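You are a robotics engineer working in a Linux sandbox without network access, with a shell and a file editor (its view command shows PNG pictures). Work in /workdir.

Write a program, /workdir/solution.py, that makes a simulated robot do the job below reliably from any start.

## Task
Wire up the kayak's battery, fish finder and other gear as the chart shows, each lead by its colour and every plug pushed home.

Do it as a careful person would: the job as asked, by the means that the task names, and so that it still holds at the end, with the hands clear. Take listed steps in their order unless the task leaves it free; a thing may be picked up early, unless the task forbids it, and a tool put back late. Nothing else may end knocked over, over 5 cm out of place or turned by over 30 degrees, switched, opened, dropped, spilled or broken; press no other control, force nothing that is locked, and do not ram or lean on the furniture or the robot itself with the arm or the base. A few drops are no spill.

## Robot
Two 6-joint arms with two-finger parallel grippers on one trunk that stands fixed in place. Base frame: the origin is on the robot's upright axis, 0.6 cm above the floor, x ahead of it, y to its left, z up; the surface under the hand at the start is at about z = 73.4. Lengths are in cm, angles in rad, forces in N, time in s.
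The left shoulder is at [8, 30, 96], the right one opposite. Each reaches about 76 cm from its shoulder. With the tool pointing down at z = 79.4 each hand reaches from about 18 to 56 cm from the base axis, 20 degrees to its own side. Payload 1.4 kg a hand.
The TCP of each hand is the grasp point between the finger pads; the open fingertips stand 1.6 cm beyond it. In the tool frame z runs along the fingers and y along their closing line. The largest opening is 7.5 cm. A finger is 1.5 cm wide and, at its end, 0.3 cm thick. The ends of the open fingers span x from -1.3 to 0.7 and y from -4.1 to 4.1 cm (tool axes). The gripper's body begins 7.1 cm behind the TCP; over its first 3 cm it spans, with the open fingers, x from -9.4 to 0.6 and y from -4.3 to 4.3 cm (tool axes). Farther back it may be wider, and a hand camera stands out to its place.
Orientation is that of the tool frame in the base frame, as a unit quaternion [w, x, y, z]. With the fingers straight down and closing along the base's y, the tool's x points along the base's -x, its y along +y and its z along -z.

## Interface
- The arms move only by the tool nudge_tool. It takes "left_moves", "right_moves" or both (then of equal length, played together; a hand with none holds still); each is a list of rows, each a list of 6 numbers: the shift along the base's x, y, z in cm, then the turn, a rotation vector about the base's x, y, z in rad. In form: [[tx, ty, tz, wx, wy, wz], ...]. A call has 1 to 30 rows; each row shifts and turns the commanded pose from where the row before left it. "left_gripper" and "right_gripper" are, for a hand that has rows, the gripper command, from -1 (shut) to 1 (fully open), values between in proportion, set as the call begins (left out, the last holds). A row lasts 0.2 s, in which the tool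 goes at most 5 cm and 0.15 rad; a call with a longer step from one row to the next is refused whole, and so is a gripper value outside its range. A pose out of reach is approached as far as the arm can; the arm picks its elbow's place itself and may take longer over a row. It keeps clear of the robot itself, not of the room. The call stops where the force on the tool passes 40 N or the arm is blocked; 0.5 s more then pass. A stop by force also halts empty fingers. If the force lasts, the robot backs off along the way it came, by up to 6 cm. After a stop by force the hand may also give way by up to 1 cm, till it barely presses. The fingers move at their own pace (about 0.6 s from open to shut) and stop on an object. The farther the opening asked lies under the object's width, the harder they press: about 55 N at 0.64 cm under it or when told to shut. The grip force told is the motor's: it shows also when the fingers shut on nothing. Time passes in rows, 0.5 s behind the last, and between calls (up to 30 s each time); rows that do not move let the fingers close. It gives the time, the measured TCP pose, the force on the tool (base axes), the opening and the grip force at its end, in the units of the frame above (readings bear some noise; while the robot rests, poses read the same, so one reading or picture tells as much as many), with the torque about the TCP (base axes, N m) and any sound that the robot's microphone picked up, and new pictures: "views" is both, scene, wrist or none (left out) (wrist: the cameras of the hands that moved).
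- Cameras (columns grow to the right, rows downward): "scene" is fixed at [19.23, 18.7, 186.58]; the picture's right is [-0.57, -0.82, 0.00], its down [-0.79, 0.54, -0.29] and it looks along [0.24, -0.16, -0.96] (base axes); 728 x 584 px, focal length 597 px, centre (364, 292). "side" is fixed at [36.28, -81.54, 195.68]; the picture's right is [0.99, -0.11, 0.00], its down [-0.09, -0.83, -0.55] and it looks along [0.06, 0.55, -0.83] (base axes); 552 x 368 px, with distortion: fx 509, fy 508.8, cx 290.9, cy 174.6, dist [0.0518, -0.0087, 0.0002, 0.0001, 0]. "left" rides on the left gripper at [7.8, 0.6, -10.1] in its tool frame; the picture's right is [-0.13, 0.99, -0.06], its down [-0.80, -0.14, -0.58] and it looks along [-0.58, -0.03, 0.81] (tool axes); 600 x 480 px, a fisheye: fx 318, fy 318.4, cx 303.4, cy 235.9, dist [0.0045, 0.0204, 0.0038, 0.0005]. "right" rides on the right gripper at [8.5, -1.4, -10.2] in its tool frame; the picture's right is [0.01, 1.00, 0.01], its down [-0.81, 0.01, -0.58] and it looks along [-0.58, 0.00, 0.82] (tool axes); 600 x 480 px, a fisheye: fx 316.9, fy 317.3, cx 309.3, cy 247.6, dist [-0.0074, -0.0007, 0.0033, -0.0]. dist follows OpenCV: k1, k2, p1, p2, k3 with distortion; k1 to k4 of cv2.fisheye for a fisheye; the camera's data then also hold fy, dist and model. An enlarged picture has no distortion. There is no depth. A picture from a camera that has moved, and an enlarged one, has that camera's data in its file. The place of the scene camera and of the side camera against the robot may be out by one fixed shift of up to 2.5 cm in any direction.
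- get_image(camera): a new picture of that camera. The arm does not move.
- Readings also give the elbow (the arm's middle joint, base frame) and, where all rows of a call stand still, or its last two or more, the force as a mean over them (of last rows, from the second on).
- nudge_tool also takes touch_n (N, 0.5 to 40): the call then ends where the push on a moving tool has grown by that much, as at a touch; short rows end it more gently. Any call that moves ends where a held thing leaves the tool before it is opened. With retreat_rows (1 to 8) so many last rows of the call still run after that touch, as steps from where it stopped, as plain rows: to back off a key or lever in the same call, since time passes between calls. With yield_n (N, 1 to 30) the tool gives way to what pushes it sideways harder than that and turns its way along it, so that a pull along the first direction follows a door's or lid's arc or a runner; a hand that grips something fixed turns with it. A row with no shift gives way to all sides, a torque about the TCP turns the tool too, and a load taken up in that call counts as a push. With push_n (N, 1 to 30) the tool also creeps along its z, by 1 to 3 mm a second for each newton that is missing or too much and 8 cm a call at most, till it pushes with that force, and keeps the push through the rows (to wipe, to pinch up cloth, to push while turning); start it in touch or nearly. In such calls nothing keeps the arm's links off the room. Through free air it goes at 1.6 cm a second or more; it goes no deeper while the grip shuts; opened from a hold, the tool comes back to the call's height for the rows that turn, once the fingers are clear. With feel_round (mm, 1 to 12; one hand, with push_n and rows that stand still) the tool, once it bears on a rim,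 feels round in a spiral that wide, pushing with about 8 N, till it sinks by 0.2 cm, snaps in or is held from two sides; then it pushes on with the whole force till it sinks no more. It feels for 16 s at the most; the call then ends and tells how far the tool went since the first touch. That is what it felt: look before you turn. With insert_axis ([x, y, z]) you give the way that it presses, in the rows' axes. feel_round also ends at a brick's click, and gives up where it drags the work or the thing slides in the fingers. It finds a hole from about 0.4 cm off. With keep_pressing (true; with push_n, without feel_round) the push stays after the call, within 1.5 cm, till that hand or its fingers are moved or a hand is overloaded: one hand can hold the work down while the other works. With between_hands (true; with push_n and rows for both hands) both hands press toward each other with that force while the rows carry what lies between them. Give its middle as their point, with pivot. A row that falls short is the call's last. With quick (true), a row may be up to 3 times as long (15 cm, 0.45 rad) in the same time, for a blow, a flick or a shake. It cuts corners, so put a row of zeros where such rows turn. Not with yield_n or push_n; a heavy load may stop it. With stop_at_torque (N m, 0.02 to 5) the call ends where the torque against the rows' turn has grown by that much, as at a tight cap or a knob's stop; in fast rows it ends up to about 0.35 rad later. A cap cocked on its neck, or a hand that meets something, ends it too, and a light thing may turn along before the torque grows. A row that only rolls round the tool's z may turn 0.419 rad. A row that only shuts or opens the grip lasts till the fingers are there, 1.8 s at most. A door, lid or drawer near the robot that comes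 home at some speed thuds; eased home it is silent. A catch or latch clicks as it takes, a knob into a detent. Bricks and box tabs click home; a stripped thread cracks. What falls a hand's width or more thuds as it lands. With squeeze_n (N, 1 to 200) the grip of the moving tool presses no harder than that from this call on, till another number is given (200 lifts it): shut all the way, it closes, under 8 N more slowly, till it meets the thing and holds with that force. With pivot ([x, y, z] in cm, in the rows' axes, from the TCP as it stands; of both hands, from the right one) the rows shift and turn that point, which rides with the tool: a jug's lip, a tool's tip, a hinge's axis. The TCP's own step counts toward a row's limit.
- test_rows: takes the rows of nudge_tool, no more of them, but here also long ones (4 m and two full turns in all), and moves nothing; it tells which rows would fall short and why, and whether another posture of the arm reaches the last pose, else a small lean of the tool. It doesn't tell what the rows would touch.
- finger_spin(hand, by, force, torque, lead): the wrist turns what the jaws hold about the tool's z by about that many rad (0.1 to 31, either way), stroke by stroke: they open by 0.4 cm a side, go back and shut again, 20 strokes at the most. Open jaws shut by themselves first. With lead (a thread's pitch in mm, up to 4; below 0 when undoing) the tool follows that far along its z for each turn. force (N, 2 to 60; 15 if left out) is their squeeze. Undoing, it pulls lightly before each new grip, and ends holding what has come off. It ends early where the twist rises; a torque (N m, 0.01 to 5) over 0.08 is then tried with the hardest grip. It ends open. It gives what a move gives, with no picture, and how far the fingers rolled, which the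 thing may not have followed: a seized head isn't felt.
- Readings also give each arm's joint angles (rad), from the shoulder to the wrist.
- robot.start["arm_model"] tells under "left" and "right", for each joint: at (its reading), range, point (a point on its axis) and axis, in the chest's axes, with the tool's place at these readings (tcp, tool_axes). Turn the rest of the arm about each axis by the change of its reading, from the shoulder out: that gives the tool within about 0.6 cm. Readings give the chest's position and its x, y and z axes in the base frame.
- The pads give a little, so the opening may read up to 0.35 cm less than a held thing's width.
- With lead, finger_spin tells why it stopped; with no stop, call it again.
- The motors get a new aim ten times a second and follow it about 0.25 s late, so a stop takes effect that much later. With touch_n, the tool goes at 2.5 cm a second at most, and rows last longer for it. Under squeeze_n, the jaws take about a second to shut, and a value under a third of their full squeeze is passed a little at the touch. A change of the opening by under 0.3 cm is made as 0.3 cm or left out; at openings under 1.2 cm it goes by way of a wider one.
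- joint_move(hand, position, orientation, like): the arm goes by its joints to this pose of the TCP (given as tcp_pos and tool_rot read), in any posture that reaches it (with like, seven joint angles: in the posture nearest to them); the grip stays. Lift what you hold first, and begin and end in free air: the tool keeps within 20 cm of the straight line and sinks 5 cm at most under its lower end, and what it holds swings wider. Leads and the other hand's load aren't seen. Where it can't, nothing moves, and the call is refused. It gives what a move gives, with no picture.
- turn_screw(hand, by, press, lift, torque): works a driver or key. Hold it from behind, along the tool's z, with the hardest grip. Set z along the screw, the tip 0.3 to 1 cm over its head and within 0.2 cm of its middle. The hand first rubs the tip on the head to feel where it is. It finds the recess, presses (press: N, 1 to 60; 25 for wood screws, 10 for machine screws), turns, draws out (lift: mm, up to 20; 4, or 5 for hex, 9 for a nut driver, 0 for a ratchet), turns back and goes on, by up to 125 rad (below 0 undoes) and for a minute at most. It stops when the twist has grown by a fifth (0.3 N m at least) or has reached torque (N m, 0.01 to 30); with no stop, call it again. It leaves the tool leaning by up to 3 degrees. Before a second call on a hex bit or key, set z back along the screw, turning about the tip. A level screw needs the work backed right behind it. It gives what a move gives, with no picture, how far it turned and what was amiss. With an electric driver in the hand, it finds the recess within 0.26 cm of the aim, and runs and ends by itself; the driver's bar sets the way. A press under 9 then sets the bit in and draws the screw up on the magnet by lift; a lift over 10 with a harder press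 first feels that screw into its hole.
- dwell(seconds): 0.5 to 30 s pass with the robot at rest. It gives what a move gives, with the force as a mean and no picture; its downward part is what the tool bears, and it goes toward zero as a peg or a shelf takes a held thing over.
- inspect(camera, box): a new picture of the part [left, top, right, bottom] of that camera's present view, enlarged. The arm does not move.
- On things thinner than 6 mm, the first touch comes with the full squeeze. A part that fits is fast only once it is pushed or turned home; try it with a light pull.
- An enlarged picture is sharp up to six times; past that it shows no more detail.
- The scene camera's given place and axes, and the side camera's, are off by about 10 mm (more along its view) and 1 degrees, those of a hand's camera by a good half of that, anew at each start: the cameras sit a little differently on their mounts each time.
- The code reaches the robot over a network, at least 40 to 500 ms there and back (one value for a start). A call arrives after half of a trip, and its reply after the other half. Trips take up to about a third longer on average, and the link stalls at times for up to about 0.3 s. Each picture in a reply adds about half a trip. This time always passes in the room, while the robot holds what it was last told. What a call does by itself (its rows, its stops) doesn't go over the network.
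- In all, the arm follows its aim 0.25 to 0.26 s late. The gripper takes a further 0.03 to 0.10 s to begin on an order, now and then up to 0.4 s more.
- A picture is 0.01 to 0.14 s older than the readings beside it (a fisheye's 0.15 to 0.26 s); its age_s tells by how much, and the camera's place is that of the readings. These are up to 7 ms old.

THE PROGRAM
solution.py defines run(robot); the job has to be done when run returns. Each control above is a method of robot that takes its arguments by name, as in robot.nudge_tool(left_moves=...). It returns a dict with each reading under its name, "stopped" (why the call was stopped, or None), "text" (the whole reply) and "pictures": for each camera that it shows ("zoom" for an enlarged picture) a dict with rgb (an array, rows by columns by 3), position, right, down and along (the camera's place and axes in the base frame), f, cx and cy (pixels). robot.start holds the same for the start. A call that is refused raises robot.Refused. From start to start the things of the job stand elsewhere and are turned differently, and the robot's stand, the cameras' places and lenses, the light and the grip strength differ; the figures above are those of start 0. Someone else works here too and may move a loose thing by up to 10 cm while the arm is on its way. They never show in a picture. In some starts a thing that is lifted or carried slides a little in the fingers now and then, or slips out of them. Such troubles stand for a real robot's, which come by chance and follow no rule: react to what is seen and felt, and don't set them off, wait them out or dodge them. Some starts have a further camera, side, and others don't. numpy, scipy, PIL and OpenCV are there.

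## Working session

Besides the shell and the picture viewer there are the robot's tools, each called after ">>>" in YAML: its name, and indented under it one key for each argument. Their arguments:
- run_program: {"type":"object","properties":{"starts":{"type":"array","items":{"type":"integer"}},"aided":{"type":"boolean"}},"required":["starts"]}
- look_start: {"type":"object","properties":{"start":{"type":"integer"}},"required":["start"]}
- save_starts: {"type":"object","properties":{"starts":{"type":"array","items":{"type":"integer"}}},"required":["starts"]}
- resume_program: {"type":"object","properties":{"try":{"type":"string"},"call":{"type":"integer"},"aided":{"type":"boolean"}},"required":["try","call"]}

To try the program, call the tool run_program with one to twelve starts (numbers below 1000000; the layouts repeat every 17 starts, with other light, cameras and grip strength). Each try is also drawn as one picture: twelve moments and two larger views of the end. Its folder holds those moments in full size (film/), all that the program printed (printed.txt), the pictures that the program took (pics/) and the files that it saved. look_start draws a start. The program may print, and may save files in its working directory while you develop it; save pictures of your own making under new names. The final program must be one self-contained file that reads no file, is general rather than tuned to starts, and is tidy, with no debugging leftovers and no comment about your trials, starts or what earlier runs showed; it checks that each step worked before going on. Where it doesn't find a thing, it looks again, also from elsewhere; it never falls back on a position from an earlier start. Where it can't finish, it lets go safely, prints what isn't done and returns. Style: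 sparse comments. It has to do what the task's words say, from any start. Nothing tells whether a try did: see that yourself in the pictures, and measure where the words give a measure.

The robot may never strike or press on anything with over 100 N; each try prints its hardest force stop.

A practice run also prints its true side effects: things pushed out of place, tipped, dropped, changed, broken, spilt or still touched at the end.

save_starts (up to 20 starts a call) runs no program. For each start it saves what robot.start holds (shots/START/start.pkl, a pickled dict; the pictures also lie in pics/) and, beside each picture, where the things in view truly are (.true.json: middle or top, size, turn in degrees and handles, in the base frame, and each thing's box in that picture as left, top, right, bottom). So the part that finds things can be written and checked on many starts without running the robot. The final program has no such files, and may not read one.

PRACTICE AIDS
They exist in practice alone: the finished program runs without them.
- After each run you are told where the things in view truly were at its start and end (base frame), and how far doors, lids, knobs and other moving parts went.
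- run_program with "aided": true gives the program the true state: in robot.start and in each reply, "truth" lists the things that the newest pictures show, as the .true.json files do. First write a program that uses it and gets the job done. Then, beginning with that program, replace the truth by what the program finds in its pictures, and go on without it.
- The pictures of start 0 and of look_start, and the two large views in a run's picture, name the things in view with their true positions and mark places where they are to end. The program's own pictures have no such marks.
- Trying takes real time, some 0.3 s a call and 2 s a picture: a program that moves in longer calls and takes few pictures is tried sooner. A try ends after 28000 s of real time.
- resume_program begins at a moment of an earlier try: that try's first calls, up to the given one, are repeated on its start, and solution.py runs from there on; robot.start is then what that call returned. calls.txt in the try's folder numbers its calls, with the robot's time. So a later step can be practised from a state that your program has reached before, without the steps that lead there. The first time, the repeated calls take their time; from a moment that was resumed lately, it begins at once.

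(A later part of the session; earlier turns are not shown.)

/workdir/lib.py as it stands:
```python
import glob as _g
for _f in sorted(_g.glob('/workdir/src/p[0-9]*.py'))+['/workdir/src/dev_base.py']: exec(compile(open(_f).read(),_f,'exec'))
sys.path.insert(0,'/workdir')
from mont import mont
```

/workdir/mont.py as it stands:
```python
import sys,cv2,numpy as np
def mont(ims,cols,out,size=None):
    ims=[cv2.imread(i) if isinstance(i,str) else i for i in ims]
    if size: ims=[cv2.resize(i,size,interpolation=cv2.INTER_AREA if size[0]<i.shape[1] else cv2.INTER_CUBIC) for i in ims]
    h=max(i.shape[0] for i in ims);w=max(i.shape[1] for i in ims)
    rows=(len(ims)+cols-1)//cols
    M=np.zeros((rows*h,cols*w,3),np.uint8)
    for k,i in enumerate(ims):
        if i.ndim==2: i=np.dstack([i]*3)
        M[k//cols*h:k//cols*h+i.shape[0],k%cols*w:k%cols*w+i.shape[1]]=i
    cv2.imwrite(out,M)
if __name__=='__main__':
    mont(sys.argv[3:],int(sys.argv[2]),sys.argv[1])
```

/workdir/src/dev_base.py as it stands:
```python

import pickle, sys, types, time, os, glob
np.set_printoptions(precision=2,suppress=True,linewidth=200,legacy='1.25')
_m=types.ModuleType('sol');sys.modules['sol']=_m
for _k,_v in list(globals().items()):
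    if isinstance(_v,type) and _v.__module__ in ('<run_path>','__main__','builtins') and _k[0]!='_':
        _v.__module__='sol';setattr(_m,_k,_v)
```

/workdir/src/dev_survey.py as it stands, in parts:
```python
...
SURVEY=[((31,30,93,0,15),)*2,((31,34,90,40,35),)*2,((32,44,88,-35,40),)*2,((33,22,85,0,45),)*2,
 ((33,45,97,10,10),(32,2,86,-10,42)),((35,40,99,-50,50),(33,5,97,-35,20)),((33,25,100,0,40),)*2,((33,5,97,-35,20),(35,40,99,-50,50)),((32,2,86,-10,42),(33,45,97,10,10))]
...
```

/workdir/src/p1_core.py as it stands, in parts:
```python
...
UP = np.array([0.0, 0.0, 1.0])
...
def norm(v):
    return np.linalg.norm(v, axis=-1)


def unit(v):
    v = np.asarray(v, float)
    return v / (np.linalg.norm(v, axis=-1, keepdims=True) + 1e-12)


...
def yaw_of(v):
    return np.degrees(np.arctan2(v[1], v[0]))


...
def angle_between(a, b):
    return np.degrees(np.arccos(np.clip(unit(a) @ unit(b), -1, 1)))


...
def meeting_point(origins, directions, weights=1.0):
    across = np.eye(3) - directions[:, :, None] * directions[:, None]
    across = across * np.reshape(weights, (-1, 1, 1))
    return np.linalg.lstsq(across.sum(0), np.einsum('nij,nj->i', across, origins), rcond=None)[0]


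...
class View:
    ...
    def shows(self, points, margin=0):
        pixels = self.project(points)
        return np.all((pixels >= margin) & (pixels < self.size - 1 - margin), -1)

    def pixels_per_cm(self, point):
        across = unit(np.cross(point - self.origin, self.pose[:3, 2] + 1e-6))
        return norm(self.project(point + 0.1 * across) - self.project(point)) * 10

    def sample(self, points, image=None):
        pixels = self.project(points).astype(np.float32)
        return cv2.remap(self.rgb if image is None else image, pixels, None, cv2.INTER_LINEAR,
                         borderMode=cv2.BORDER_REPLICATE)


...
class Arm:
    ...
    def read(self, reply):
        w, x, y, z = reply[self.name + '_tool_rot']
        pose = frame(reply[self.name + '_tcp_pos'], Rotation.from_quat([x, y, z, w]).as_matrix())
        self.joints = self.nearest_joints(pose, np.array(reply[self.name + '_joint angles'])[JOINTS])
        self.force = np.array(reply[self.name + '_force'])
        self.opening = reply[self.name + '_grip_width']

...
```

>>> run_program:
  starts: [43,44,45,46,47,48,49,50]
  aided: true

```text
start 43: the program ran to its end; ended at 40 s after 17 calls; force stops 0; side effects: none; picture: runs/009_start43/film.png
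truly, at the start (base frame, cm): white lead middle [28.5, 12.4, 74.0]; white plug middle [27.4, 42.6, 74.4], turned 6.0 degrees; white plug middle [29.6, -17.7, 74.4], turned 13.0 degrees; blue lead middle [32.2, -17.2, 74.0]; blue plug middle [36.2, 3.0, 74.4], turned -10.0 degrees; blue plug middle [27.3, -37.3, 74.4], turned 157.0 degrees; yellow lead middle [34.7, 19.3, 74.4]; yellow plug middle [30.4, 35.0, 74.5], turned -164.0 degrees; yellow plug middle [41.0, 6.5, 74.5], turned 5.0 degrees; green lead middle [40.5, -32.1, 74.0]; green plug middle [35.0, -18.0, 74.4], turned -171.0 degrees; red lead middle [40.8, 29.3, 74.0]; red plug middle [36.5, 45.2, 74.4], turned -165.0 degrees; red plug middle [45.0, 13.2, 74.4], turned 23.0 degrees; kayak battery middle [53.5, 4.3, 82.8], turned -93.0 degrees; wiring chart middle [76.6, 12.0, 94.9], turned -99.0 degrees
truly, at the end (base frame, cm): white lead middle [28.5, 12.4, 74.0]; white plug middle [27.4, 42.6, 74.4], turned 6.0 degrees; white plug middle [29.6, -17.7, 74.4], turned 13.0 degrees; blue lead middle [32.2, -17.2, 74.0]; blue plug middle [36.2, 3.0, 74.4], turned -10.0 degrees; blue plug middle [27.3, -37.3, 74.4], turned 157.0 degrees; yellow lead middle [34.7, 19.3, 74.4]; yellow plug middle [30.4, 35.0, 74.5], turned -164.0 degrees; yellow plug middle [41.0, 6.5, 74.5], turned 5.0 degrees; green lead middle [40.5, -32.1, 74.0]; green plug middle [35.0, -18.0, 74.4], turned -171.0 degrees; green plug middle [52.3, -42.4, 74.5], turned 144.0 degrees; red lead middle [40.8, 29.3, 74.0]; red plug middle [36.5, 45.2, 74.4], turned -165.0 degrees; red plug middle [45.0, 13.2, 74.4], turned 23.0 degrees; winch drum middle [42.7, 76.4, 78.4], turned -89.0 degrees

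start 44: the program ran to its end; ended at 38 s after 17 calls; force stops 0; side effects: none; picture: runs/009_start44/film.png
truly, at the start (base frame, cm): white lead middle [41.1, -9.0, 74.2]; white plug middle [48.5, 20.2, 74.7], turned -8.0 degrees; white plug middle [33.6, -38.2, 74.7], turned 169.0 degrees; blue lead middle [41.1, -25.9, 74.4]; blue plug middle [36.1, -6.3, 74.7], turned -131.0 degrees; blue plug middle [44.6, -45.7, 74.7], turned 8.0 degrees; yellow lead middle [35.3, 29.5, 74.2]; yellow plug middle [36.8, 45.8, 74.7], turned -149.0 degrees; yellow plug middle [36.6, 13.1, 74.7], turned -137.0 degrees; green lead middle [46.2, -23.3, 74.2]; green plug middle [44.4, -7.3, 74.7], turned 19.0 degrees; green plug middle [49.0, -39.2, 74.7], turned 179.0 degrees; red lead middle [36.8, 30.2, 74.5]; red plug middle [41.7, 44.3, 74.7], turned -133.0 degrees; red plug middle [42.4, 15.7, 74.7], turned 54.0 degrees; kayak battery middle [57.2, 3.4, 83.0], turned -76.0 degrees
truly, at the end (base frame, cm): white lead middle [41.1, -9.0, 74.2]; white plug middle [48.5, 20.2, 74.7], turned -8.0 degrees; white plug middle [33.6, -38.2, 74.7], turned 169.0 degrees; blue lead middle [41.1, -25.9, 74.4]; blue plug middle [36.1, -6.3, 74.7], turned -131.0 degrees; blue plug middle [44.6, -45.7, 74.7], turned 8.0 degrees; yellow lead middle [35.3, 29.5, 74.2]; yellow plug middle [36.8, 45.8, 74.7], turned -149.0 degrees; yellow plug middle [36.6, 13.1, 74.7], turned -137.0 degrees; green lead middle [46.2, -23.3, 74.2]; green plug middle [44.4, -7.3, 74.7], turned 19.0 degrees; green plug middle [49.0, -39.2, 74.7], turned 179.0 degrees; red lead middle [36.8, 30.2, 74.5]; red plug middle [41.7, 44.3, 74.7], turned -133.0 degrees; red plug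 middle [42.4, 15.7, 74.7], turned 54.0 degrees

start 45: the program ran to its end; ended at 45 s after 17 calls; force stops 0; side effects: none; picture: runs/009_start45/film.png
truly, at the start (base frame, cm): white lead middle [33.5, -6.2, 74.4]; white plug middle [41.9, 21.8, 74.8], turned -180.0 degrees; white plug middle [26.7, -34.9, 74.8], turned 105.0 degrees; blue lead middle [35.4, -31.9, 74.5]; blue plug middle [39.8, -11.8, 74.8], turned 133.0 degrees; blue plug middle [29.5, -51.5, 74.8], turned -137.0 degrees; yellow lead middle [45.0, 27.5, 74.4]; yellow plug middle [49.0, 43.1, 74.8], turned -149.0 degrees; yellow plug middle [43.8, 11.2, 74.8], turned -9.0 degrees; green lead middle [37.1, -35.8, 74.4]; green plug middle [33.3, -20.2, 74.8], turned 176.0 degrees; green plug middle [37.5, -51.8, 74.8], turned -93.0 degrees; red lead middle [30.9, 18.1, 74.4]; red plug middle [37.1, 33.1, 74.8], turned -72.0 degrees; red plug middle [29.2, 1.6, 74.8], turned 176.0 degrees; kayak battery middle [54.3, -7.1, 83.2], turned -99.0 degrees
truly, at the end (base frame, cm): white lead middle [33.5, -6.2, 74.4]; white plug middle [41.9, 21.8, 74.8], turned -180.0 degrees; white plug middle [26.7, -34.9, 74.8], turned 105.0 degrees; blue lead middle [35.4, -31.9, 74.5]; blue plug middle [39.8, -11.8, 74.8], turned 133.0 degrees; blue plug middle [29.5, -51.5, 74.8], turned -137.0 degrees; yellow lead middle [45.0, 27.5, 74.4]; yellow plug middle [49.0, 43.1, 74.8], turned -149.0 degrees; yellow plug middle [43.8, 11.2, 74.8], turned -9.0 degrees; green lead middle [37.1, -35.8, 74.4]; green plug middle [33.3, -20.2, 74.8], turned 176.0 degrees; green plug middle [37.5, -51.8, 74.8], turned -93.0 degrees; red lead middle [30.9, 18.1, 74.4]; red plug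 middle [37.1, 33.1, 74.8], turned -72.0 degrees; red plug middle [29.2, 1.6, 74.8], turned 176.0 degrees; winch drum middle [43.8, 66.4, 78.5], turned -118.0 degrees

start 46: the program ran to its end; ended at 50 s after 17 calls; force stops 0; side effects: none; picture: runs/009_start46/film.png
truly, at the start (base frame, cm): white lead middle [44.4, 9.9, 73.8]; white plug middle [50.5, 39.3, 74.2], turned 157.0 degrees; white plug middle [36.8, -19.2, 74.2], turned -108.0 degrees; blue lead middle [38.5, -13.4, 73.8]; blue plug middle [39.3, 6.1, 74.2], turned -27.0 degrees; blue plug middle [40.9, -32.5, 74.2], turned -32.0 degrees; yellow lead middle [45.1, 31.9, 73.8]; yellow plug middle [40.1, 47.5, 74.2], turned -6.0 degrees; yellow plug middle [44.2, 16.0, 74.2], turned 171.0 degrees; green lead middle [44.5, -22.8, 73.8]; green plug middle [43.5, -7.1, 74.2], turned -52.0 degrees; green plug middle [49.7, -38.0, 74.2], turned -156.0 degrees; red lead middle [53.2, 30.8, 73.8]; red plug middle [54.8, 47.1, 74.2], turned -28.0 degrees; red plug middle [52.3, 14.3, 74.2], turned -176.0 degrees; kayak battery middle [64.5, 8.1, 82.4], turned -80.0 degrees
truly, at the end (base frame, cm): white lead middle [44.4, 9.9, 73.8]; white plug middle [50.5, 39.3, 74.2], turned 157.0 degrees; white plug middle [36.8, -19.2, 74.2], turned -108.0 degrees; blue lead middle [38.5, -13.4, 73.8]; blue plug middle [39.3, 6.1, 74.2], turned -27.0 degrees; blue plug middle [40.9, -32.5, 74.2], turned -32.0 degrees; yellow lead middle [45.1, 31.9, 73.8]; yellow plug middle [40.1, 47.5, 74.2], turned -6.0 degrees; yellow plug middle [44.2, 16.0, 74.2], turned 171.0 degrees; green lead middle [44.5, -22.8, 73.8]; green plug middle [43.5, -7.1, 74.2], turned -52.0 degrees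; green plug middle [49.7, -38.0, 74.2], turned -156.0 degrees; red lead middle [53.2, 30.8, 73.8]; red plug middle [54.8, 47.1, 74.2], turned -28.0 degrees; red plug middle [52.3, 14.3, 74.2], turned -176.0 degrees; winch drum middle [48.5, 81.9, 78.1], turned -133.0 degrees

start 47: the program ran to its end; ended at 45 s after 17 calls; force stops 0; side effects: none; picture: runs/009_start47/film.png
truly, at the start (base frame, cm): white lead middle [30.2, -6.7, 74.3]; white plug middle [31.2, 22.0, 74.7], turned -167.0 degrees; white plug middle [24.0, -35.8, 74.7], turned -143.0 degrees; blue lead middle [38.2, -29.1, 74.5]; blue plug middle [33.6, -9.2, 74.7], turned 31.0 degrees; blue plug middle [38.4, -49.5, 74.7], turned -176.0 degrees; yellow lead middle [40.8, 10.4, 74.3]; yellow plug middle [40.8, 27.0, 74.7], turned -38.0 degrees; yellow plug middle [40.9, -6.2, 74.7], turned -148.0 degrees; green lead middle [40.8, -22.5, 74.4]; green plug middle [38.7, -6.8, 74.7], turned -50.0 degrees; green plug middle [38.1, -37.7, 74.8], turned -113.0 degrees; red lead middle [46.4, 18.5, 74.4]; red plug middle [49.5, 34.4, 74.7], turned -117.0 degrees; red plug middle [43.4, 2.3, 74.7], turned -79.0 degrees; kayak battery middle [56.1, -4.2, 82.8], turned -84.0 degrees
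truly, at the end (base frame, cm): white lead middle [30.2, -6.7, 74.3]; white plug middle [31.2, 22.0, 74.7], turned -167.0 degrees; white plug middle [24.0, -35.8, 74.7], turned -143.0 degrees; blue lead middle [38.2, -29.1, 74.5]; blue plug middle [33.6, -9.2, 74.7], turned 31.0 degrees; blue plug middle [38.4, -49.5, 74.7], turned -176.0 degrees; yellow lead middle [40.8, 10.4, 74.3]; yellow plug middle [40.8, 27.0, 74.7], turned -38.0 degrees; yellow plug middle [40.9, -6.2, 74.7], turned -148.0 degrees; green lead middle [40.8, -22.5, 74.4]; green plug middle [38.7, -6.8, 74.7], turned -50.0 degrees; green plug middle [38.1, -37.7, 74.8], turned -113.0 degrees; red lead middle [46.4, 18.5, 74.4]; red plug middle [49.5, 34.4, 74.7], turned -117.0 degrees; red plug middle [43.4, 2.3, 74.7], turned -79.0 degrees; winch drum middle [44.5, 69.1, 78.6], turned -91.0 degrees

start 48: the program ran to its end; ended at 43 s after 17 calls; force stops 0; side effects: none; picture: runs/009_start48/film.png
truly, at the start (base frame, cm): white lead middle [41.6, -6.7, 75.1]; white plug middle [49.0, 22.4, 75.4], turned -105.0 degrees; white plug middle [35.5, -36.1, 75.4], turned -102.0 degrees; blue lead middle [37.0, -23.0, 75.2]; blue plug middle [35.4, -2.5, 75.3], turned -3.0 degrees; blue plug middle [38.2, -43.4, 75.3], turned -176.0 degrees; yellow lead middle [40.4, 31.5, 75.0]; yellow plug middle [42.2, 48.0, 75.3], turned -53.0 degrees; yellow plug middle [37.2, 15.3, 75.3], turned -166.0 degrees; green lead middle [47.2, -29.4, 75.0]; green plug middle [46.1, -13.5, 75.3], turned -76.0 degrees; green plug middle [47.6, -45.5, 75.3], turned 87.0 degrees; red lead middle [47.0, 22.0, 75.0]; red plug middle [44.8, 38.4, 75.3], turned -103.0 degrees; red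 plug middle [46.6, 5.5, 75.3], turned -34.0 degrees; kayak battery middle [58.4, 3.2, 83.4], turned -74.0 degrees
truly, at the end (base frame, cm): white lead middle [41.6, -6.7, 75.1]; white plug middle [49.0, 22.4, 75.4], turned -105.0 degrees; white plug middle [35.5, -36.1, 75.4], turned -102.0 degrees; blue lead middle [37.0, -23.0, 75.2]; blue plug middle [35.4, -2.5, 75.3], turned -3.0 degrees; blue plug middle [38.2, -43.4, 75.3], turned -176.0 degrees; yellow lead middle [40.4, 31.5, 75.0]; yellow plug middle [42.2, 48.0, 75.3], turned -53.0 degrees; yellow plug middle [37.2, 15.3, 75.3], turned -166.0 degrees; green lead middle [47.2, -29.4, 75.0]; green plug middle [46.1, -13.5, 75.3], turned -76.0 degrees; green plug middle [47.6, -45.5, 75.3], turned 87.0 degrees; red lead middle [47.0, 22.0, 75.0]; red plug middle [44.8, 38.4, 75.3], turned -103.0 degrees; red plug middle [46.6, 5.5, 75.3], turned -34.0 degrees; winch drum middle [48.5, 76.1, 79.3], turned -102.0 degrees

start 49: the program ran to its end; ended at 41 s after 17 calls; force stops 0; side effects: none; picture: runs/009_start49/film.png
truly, at the start (base frame, cm): white lead middle [27.9, 4.4, 74.4]; white plug middle [25.5, 33.9, 74.6], turned 4.0 degrees; white plug middle [24.1, -24.6, 74.6], turned 161.0 degrees; blue lead middle [33.1, -28.8, 74.2]; blue plug middle [35.2, -8.3, 74.5], turned -4.0 degrees; blue plug middle [31.1, -49.2, 74.5], turned 124.0 degrees; yellow lead middle [39.8, 27.7, 74.2]; yellow plug middle [35.5, 41.9, 74.5], turned -119.0 degrees; yellow plug middle [34.4, 13.0, 74.5], turned -119.0 degrees; green lead middle [34.1, -16.5, 74.4]; green plug middle [33.2, -1.6, 74.5], turned 87.0 degrees; green plug middle [29.4, -31.7, 74.6], turned -109.0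 degrees; red lead middle [27.0, 15.6, 74.5]; red plug middle [27.1, 31.8, 74.6], turned -71.0 degrees; red plug middle [26.4, -0.6, 74.6], turned -169.0 degrees; kayak battery middle [55.6, 0.8, 82.4], turned -64.0 degrees
truly, at the end (base frame, cm): white lead middle [27.9, 4.4, 74.4]; white plug middle [25.5, 33.9, 74.6], turned 4.0 degrees; white plug middle [24.1, -24.6, 74.6], turned 161.0 degrees; blue lead middle [33.1, -28.8, 74.2]; blue plug middle [35.2, -8.3, 74.5], turned -4.0 degrees; blue plug middle [31.1, -49.2, 74.5], turned 124.0 degrees; yellow lead middle [39.8, 27.7, 74.2]; yellow plug middle [35.5, 41.9, 74.5], turned -119.0 degrees; yellow plug middle [34.4, 13.0, 74.5], turned -119.0 degrees; green lead middle [34.1, -16.5, 74.4]; green plug middle [33.2, -1.6, 74.5], turned 87.0 degrees; green plug middle [29.4, -31.7, 74.6], turned -109.0 degrees; red lead middle [27.0, 15.6, 74.5]; red plug middle [27.1, 31.8, 74.6], turned -71.0 degrees; red plug middle [26.4, -0.6, 74.6], turned -169.0 degrees; winch drum middle [40.6, 75.0, 78.4], turned -87.0 degrees

start 50: the program ran to its end; ended at 44 s after 17 calls; force stops 0; side effects: none; picture: runs/009_start50/film.png
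truly, at the start (base frame, cm): white lead middle [29.4, -14.7, 74.1]; white plug middle [32.5, 15.0, 74.4], turned 141.0 degrees; white plug middle [22.8, -43.5, 74.4], turned -21.0 degrees; blue lead middle [30.5, -18.8, 74.0]; blue plug middle [31.4, 1.9, 74.4], turned 174.0 degrees; blue plug middle [29.8, -39.4, 74.4], turned 113.0 degrees; yellow lead middle [41.9, 10.5, 74.3]; yellow plug middle [40.3, 26.8, 74.4], turned 12.0 degrees; yellow plug middle [38.4, -5.4, 74.4], turned 159.0 degrees; green lead middle [33.1, -31.6, 74.0]; green plug middle [34.5, -16.0, 74.4], turned -4.0 degrees; green plug middle [35.5, -47.4, 74.4], turned -168.0 degrees; red lead middle [45.1, 18.5, 74.2]; red plug middle [49.3, 34.6, 74.4], turned -20.0 degrees; red plug middle [40.7, 2.5, 74.5], turned -106.0 degrees; kayak battery middle [50.3, -7.4, 82.8], turned -94.0 degrees
truly, at the end (base frame, cm): white lead middle [29.4, -14.7, 74.1]; white plug middle [32.5, 15.0, 74.4], turned 141.0 degrees; white plug middle [22.8, -43.5, 74.4], turned -21.0 degrees; blue lead middle [30.5, -18.8, 74.0]; blue plug middle [31.4, 1.9, 74.4], turned 174.0 degrees; blue plug middle [29.8, -39.4, 74.4], turned 113.0 degrees; yellow lead middle [41.9, 10.5, 74.3]; yellow plug middle [40.3, 26.8, 74.4], turned 12.0 degrees; yellow plug middle [38.4, -5.4, 74.4], turned 159.0 degrees; green lead middle [33.1, -31.6, 74.0]; green plug middle [34.5, -16.0, 74.4], turned -4.0 degrees; green plug middle [35.5, -47.4, 74.4], turned -168.0 degrees; red lead middle [45.1, 18.5, 74.2]; red plug middle [49.3, 34.6, 74.4], turned -20.0 degrees; red plug middle [40.7, 2.5, 74.5], turned -106.0 degrees; winch drum middle [50.6, 72.1, 78.3], turned -138.0 degrees
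```

```bash
cd /workdir
head -qn1 runs/00[89]*/printed.txt | tr '\n' ' ' | sed 's/np.int64//g'; cat > src/p3_ports.py <<'E'

# ---------------------------------------------------------------- ports

RING_RADIUS = 0.88


def ring_sightings(view):
    """Rough places of bright rings with a dark inside, ranged by their size."""
    grey = cv2.resize(view.grey, None, fx=2, fy=2, interpolation=cv2.INTER_CUBIC)
    ridges = cv2.morphologyEx(cv2.GaussianBlur(grey, (0, 0), 1), cv2.MORPH_TOPHAT, np.ones((13, 13)))
    found = []
    for level in (70, 45, 28, 16):
        outlines, tree = cv2.findContours((ridges > level).astype(np.uint8), cv2.RETR_CCOMP, cv2.CHAIN_APPROX_NONE)
        for outline, link in zip(outlines, tree[0] if outlines else []):
            if link[3] < 0 or not 24 < len(outline) < 260:
                continue
            middle, sides, _ = cv2.fitEllipse(outline)
            if min(sides) < 0.35 * max(sides) or abs(cv2.contourArea(outline) / np.prod(sides) - 0.78) > 0.04:
                continue
            ray = view.rays((np.array(middle) - 0.5) / 2)
            point = view.origin + ray * view.pixels_per_cm(view.origin + ray * 30) * 30 * 1.5 / (max(sides) / 2)
            if all(norm(unit(p - view.origin) - ray) > 0.01 for p in found):
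                found.append(point)
    return found


def find_rings(views):
    """Places where ring sightings from several views meet."""
    seen = [(k, p) for k, view in enumerate(views) for p in ring_sightings(view)]
    seen = [(k, p) for k, p in seen if 28 < p[0] < 85 and 66 < p[2] < 88]
    if len(seen) < 3:
        return []
    source, guesses = (np.array(column) for column in zip(*seen))
    origins = np.array([views[k].origin for k in source])
    rays, ranges = unit(guesses - origins), norm(guesses - origins)

    def agreeing(point):
        reach = np.sum((point - origins) * rays, 1)
        return (norm(point - origins - rays * reach[:, None]) < 0.25) & (np.abs(reach / ranges - 1) < 0.22)

    votes = []
    for a, b in itertools.combinations(range(len(seen)), 2):
        if norm(guesses[a] - guesses[b]) < 9 and rays[a] @ rays[b] < 0.985:
            vote = agreeing(meeting_point(origins[[a, b]], rays[[a, b]]))
            if vote[a] and vote[b]:
                votes.append(vote)
    votes, rings = np.reshape(votes, (-1, len(seen))), []
    while len(votes) and votes.sum(1).max() >= 3:
        best = votes[votes.sum(1).argmax()]
        rings.append(meeting_point(origins[best], rays[best]))
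        votes = votes & ~best
    return rings


def face_grid(centre, inward, across, heights):
    """Points on an upright face, as a picture seen from its front."""
    right = np.cross(inward, UP)
    return centre + across[None, :, None] * right + heights[:, None, None] * UP


def sight_ring(view, centre, inward, radius=RING_RADIUS, leeway=0.8):
    """Where on its face a view shows a ring: (point, radius, visible share), or None."""
    cell = 0.04
    span = np.arange(-round((leeway + 1.4) / cell), round((leeway + 1.4) / cell) + 1) * cell
    white = cv2.GaussianBlur(view.rgb.min(2).astype(np.float32), (0, 0), max(0.3, 0.02 * view.pixels_per_cm(centre)))
    patch = np.log(view.sample(face_grid(centre, inward, span, span), white) + 12)
    angles = np.linspace(0, 2 * np.pi, 72, endpoint=False)
    spokes = np.c_[np.cos(angles), np.sin(angles)]

    def at(points):
        return cv2.remap(patch, ((points - span[0]) / cell).astype(np.float32), None, cv2.INTER_LINEAR)

    def ridge(middle, r):
        inner, crest, outer = (at(middle + spokes * (r + d)) for d in (-0.24, 0, 0.24))
        return crest - np.maximum(inner, outer)

    steps = np.arange(-leeway, leeway + 0.01, 0.06)
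    trials = np.stack(np.meshgrid(steps, steps), -1).reshape(-1, 1, 2)
    middle = trials[ridge(trials, radius).clip(0, 0.7).sum(1).argmax(), 0]
    radii = radius + np.linspace(-0.22, 0.22, 23)
    strength = ridge(middle, radii[7:-7, None, None]).max(0)
    clear = strength > max(0.2, 0.55 * np.percentile(strength, 90))
    if clear.mean() < 0.2:
        return None
    profile = np.exp(at(middle + spokes * radii[:, None, None]))[:, clear]
    profile = np.maximum(profile - (0.4 * profile.max(0) + 0.6 * profile[[0, -1]].max(0)), 1e-6)
    crest = middle + spokes[clear] * (radii @ profile / profile.sum(0))[:, None]
    fit = least_squares(lambda v: np.r_[norm(crest - v[:2]) - v[2], (v[2] - radius) * (1 if clear.mean() > 0.8 else 9)],
                        np.r_[middle, radius], loss='soft_l1', f_scale=0.02)
    share = np.sum(np.abs(fit.fun[:-1]) < 0.06) / len(spokes)
    if share < 0.2:
        return None
    return face_grid(centre, inward, fit.x[:1], fit.x[1:2])[0, 0], fit.x[2], share

E
cat > /tmp/a.py <<'E'
exec(open('lib.py').read())
for f in sorted(glob.glob('runs/00[89]*/D.pkl')):
    D=pickle.load(open(f,'rb'));t=time.time()
    R=find_rings(D['V']);R=np.array(sorted(R,key=lambda p:-p[1]))
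    b=[t for t in D['start']['truth'] if 'batt' in t['name']][0]
    z=np.median(R[:,2]);n=len(R);R=R[np.abs(R[:,2]-z)<.9]
    if len(R)!=10: print(f,R);continue
    N=np.tile([1.,0,0],(10,1));N[3:7]=np.cross(UP,unit(R[6]-R[3]));rad=[]
    for i in range(10):
        S=[(v,sight_ring(v,R[i],N[i],leeway=.3)) for v in D['V'] if v.shows(R[i],20) and angle_between(R[i]-v.origin,N[i])<55]
        S=[(v,s) for v,s in S if s and s[2]>.85]
        R[i]=meeting_point(np.array([v.origin for v,s in S]),np.array([unit(s[0]-v.origin) for v,s in S])); rad.append(np.median([s[1] for v,s in S]))
    k=b['size'][0]/22.2
    print(f[5:16],n,'k %.3f'%k,'yaw %.1f'%(yaw_of(N[3])-b['yaw']-90),'x',R[[0,1,2,7,8,9],0].round(1),'h',((R[:,2]-b['foot_top_z'][0])/k).round(1),'gap',(norm(np.diff(R,axis=0))/k).round(2),'r %.3f %.3f'%(np.mean(rad[3:7])/k,np.mean(rad[7:])/k),((R[3:7].mean(0)-b['centre'])@np.c_[N[3],np.cross(UP,N[3])]/k).round(1))
E
python3 /tmp/a.py | sed 's/  */ /g'
```

```text
[824, 791] [921, 684] [979, 809] [1129, 748] [558, 643] [903, 873] [1317, 943] [826, 1357] [567, 698] [954, 505] [995, 938] [1009, 675] [773, 816] [473, 617] [825, 940] [880, 1096] [966, 438] 008_start34 10 k 1.000 yaw 2.4 x [49. 49.6 50.1 53.7 54.4 55.1] h [3.9 3.9 3.9 3.9 3.9 3.9 3.9 3.9 3.9 3.9] gap [10.39 5.28 8.08 4.72 4.73 4.72 15.48 9.49 8.01] r 0.886 0.881 [-7.8 2.4]
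008_start35 10 k 1.063 yaw -0.5 x [56.2 55.3 54.7 51.2 50.2 49.4] h [4.2 4.2 4.2 4.2 4.2 4.2 4.2 4.3 4.3 4.3] gap [ 9.55 5.27 8.07 4.7 4.69 4.69 13.68 8.91 7.5 ] r 0.875 0.875 [-7.4 -0.8]
008_start36 10 k 1.000 yaw -1.6 x [49.4 49.4 49.5 50.8 51. 51. ] h [3.8 3.8 3.8 3.9 3.8 3.8 3.8 3.8 3.7 3.7] gap [10.35 5.25 15.04 4.68 4.68 4.69 8.5 9.48 7.98] r 0.882 0.883 [-6.9 -1.4]
008_start37 10 k 0.986 yaw -0.7 x [52.3 52.2 52.3 53.4 53.4 53.5] h [3.8 3.7 3.7 3.7 3.7 3.7 3.7 3.7 3.6 3.6] gap [10.54 5.28 12.43 4.71 4.7 4.71 11.48 9.64 8.13] r 0.880 0.886 [-6.8 -0.2]
008_start38 10 k 1.041 yaw -1.4 x [52.5 51.4 50.9 47.5 46.6 45.7] h [3.8 3.8 3.8 3.7 3.7 3.7 3.7 3.8 3.9 3.9] gap [ 9.87 5.27 10.67 4.73 4.73 4.73 14.03 9.15 7.68] r 0.887 0.886 [-6.6 -0.8]
008_start39 10 k 1.027 yaw -0.7 x [50.8 51.5 51.9 55.3 56.1 56.7] h [3.9 3.9 3.9 4. 4. 3.9 4. 4. 3.9 3.9] gap [10.04 5.26 8.77 4.69 4.74 4.6 13.6 9.12 7.79] r 0.880 0.870 [-7.4 -0.1]
008_start40 10 k 1.005 yaw -1.5 x [51.6 50.8 50.5 48.9 48.3 47.8] h [3.9 3.9 3.9 3.9 3.9 3.8 3.8 3.8 3.7 3.7] gap [10.31 5.25 10.81 4.7 4.69 4.7 13.46 9.45 7.96] r 0.880 0.888 [-6.5 -1.2]
008_start41 10 k 0.995 yaw 1.5 x [56.3 56.1 56.2 57. 57. 56.9] h [3.4 3.4 3.5 3.5 3.5 3.5 3.5 3.4 3.4 3.4] gap [10.41 5.23 14.71 4.68 4.68 4.69 9.59 9.53 8.02] r 0.877 0.879 [-6.6 1.7]
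008_start42 10 k 0.995 yaw 0.9 x [50.4 49.3 48.9 46.5 45.7 45. ] h [3.9 3.9 3.9 3.9 3.9 3.9 3.9 3.9 4. 4. ] gap [10.42 5.27 11.68 4.72 4.73 4.72 12.12 9.55 8.01] r 0.884 0.890 [-7.4 1. ]
009_start43 10 k 1.050 yaw 0.4 x [48.3 47.6 47.3 45.5 44.9 44.5] h [3.8 3.8 3.8 3.8 3.8 3.8 3.8 3.8 3.9 3.8] gap [ 9.82 5.27 8.24 4.72 4.71 4.73 13.24 9.08 7.66] r 0.892 0.894 [-6.6 0. ]
009_start44 10 k 1.050 yaw 0.2 x [53.6 52.9 52.7 50.8 50.2 49.7] h [4. 4.1 4. 4.1 4. 4. 4. 4. 4. 4. ] gap [ 9.75 5.26 11.58 4.71 4.7 4.71 11.1 9.04 7.6 ] r 0.881 0.883 [-7.3 0.7]
009_start45 10 k 1.054 yaw 0.7 x [46.4 45.9 45.7 43.9 18.5 21.1] h [ 4.2 4.2 4.2 4.1 4.1 4.2 4.2 4.2 11.5 15.7] gap [ 9.68 5.26 9.77 4.71 4.69 4.7 11.68 25.25 26.89] r 0.882 0.886 [-7.9 0.2]
009_start46 10 k 1.041 yaw -0.8 x [55.7 55. 54.7 52.6 52. 51.4] h [3.8 3.8 3.8 3.8 3.8 3.8 3.8 3.9 3.9 3.9] gap [ 9.9 5.28 10.79 4.71 4.72 4.71 12.04 9.17 7.69] r 0.878 0.883 [-8.1 -0.3]
009_start47 10 k 1.014 yaw 0.4 x [51.2 50. 49.6 46.4 45.4 44.7] h [4. 4. 4. 4. 4. 3.9 3.9 4. 4. 3.9] gap [10.18 5.28 9.22 4.71 4.72 4.72 13.88 9.37 7.91] r 0.882 0.892 [-7.4 0.8]
009_start48 10 k 1.014 yaw 0.9 x [52. 52.1 52.3 53.6 53.8 53.9] h [3.5 3.5 3.5 3.5 3.5 3.4 3.4 3.4 3.5 3.5] gap [10.2 5.26 10.79 4.7 4.7 4.71 12.75 9.37 7.9 ] r 0.878 0.877 [-5.8 0.2]
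009_start49 10 k 0.986 yaw 0.3 x [48.9 48.3 48.1 47.5 47.1 46.7] h [3.4 3.4 3.4 3.5 3.4 3.4 3.3 3.4 3.4 3.4] gap [10.54 5.25 11.46 4.68 4.69 4.68 15.02 9.62 8.09] r 0.882 0.885 [-6.2 0. ]Traceback (most recent call last):
  File "/tmp/a.py", line 12, in <module>
    R[i]=meeting_point(np.array([v.origin for v,s in S]),np.array([unit(s[0]-v.origin) for v,s in S])); rad.append(np.median([s[1] for v,s in S]))
         ~~~~~~~~~~~~~^^^^^^^^^^^^^^^^^^^^^^^^^^^^^^^^^^^^^^^^^^^^^^^^^^^^^^^^^^^^^^^^^^^^^^^^^^^^^^^^
  File "/workdir/src/p1_core.py", line 90, in meeting_point
    across = np.eye(3) - directions[:, :, None] * directions[:, None]
                         ~~~~~~~~~~^^^^^^^^^^^^
IndexError: too many indices for array: array is 1-dimensional, but 2 were indexed
```

```bash
cd /workdir
cat > /tmp/a.py <<'E'
exec(open('lib.py').read())
L=[]
for s in (36,39,40,47,49,34):
    D=pickle.load(open(glob.glob(f'runs/00[89]_start{s}/D.pkl')[0],'rb'))
    xs=np.arange(62,19,-.11);ys=np.arange(58,-58,-.11)
    G=np.stack(np.broadcast_arrays(xs[:,None],ys[None],74.5),-1)
    im=np.zeros(G.shape,np.uint8)
    for v in D['S']:
        m=v.shows(G); im[m]=v.sample(G)[m]
    L.append(im[...,::-1])
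print(D['S'][0].pixels_per_cm(np.array([40,30,74])))
mont(L,2,'tmp/a.jpg')
E
python3 /tmp/a.py
```

```text
12.55532826605335
```

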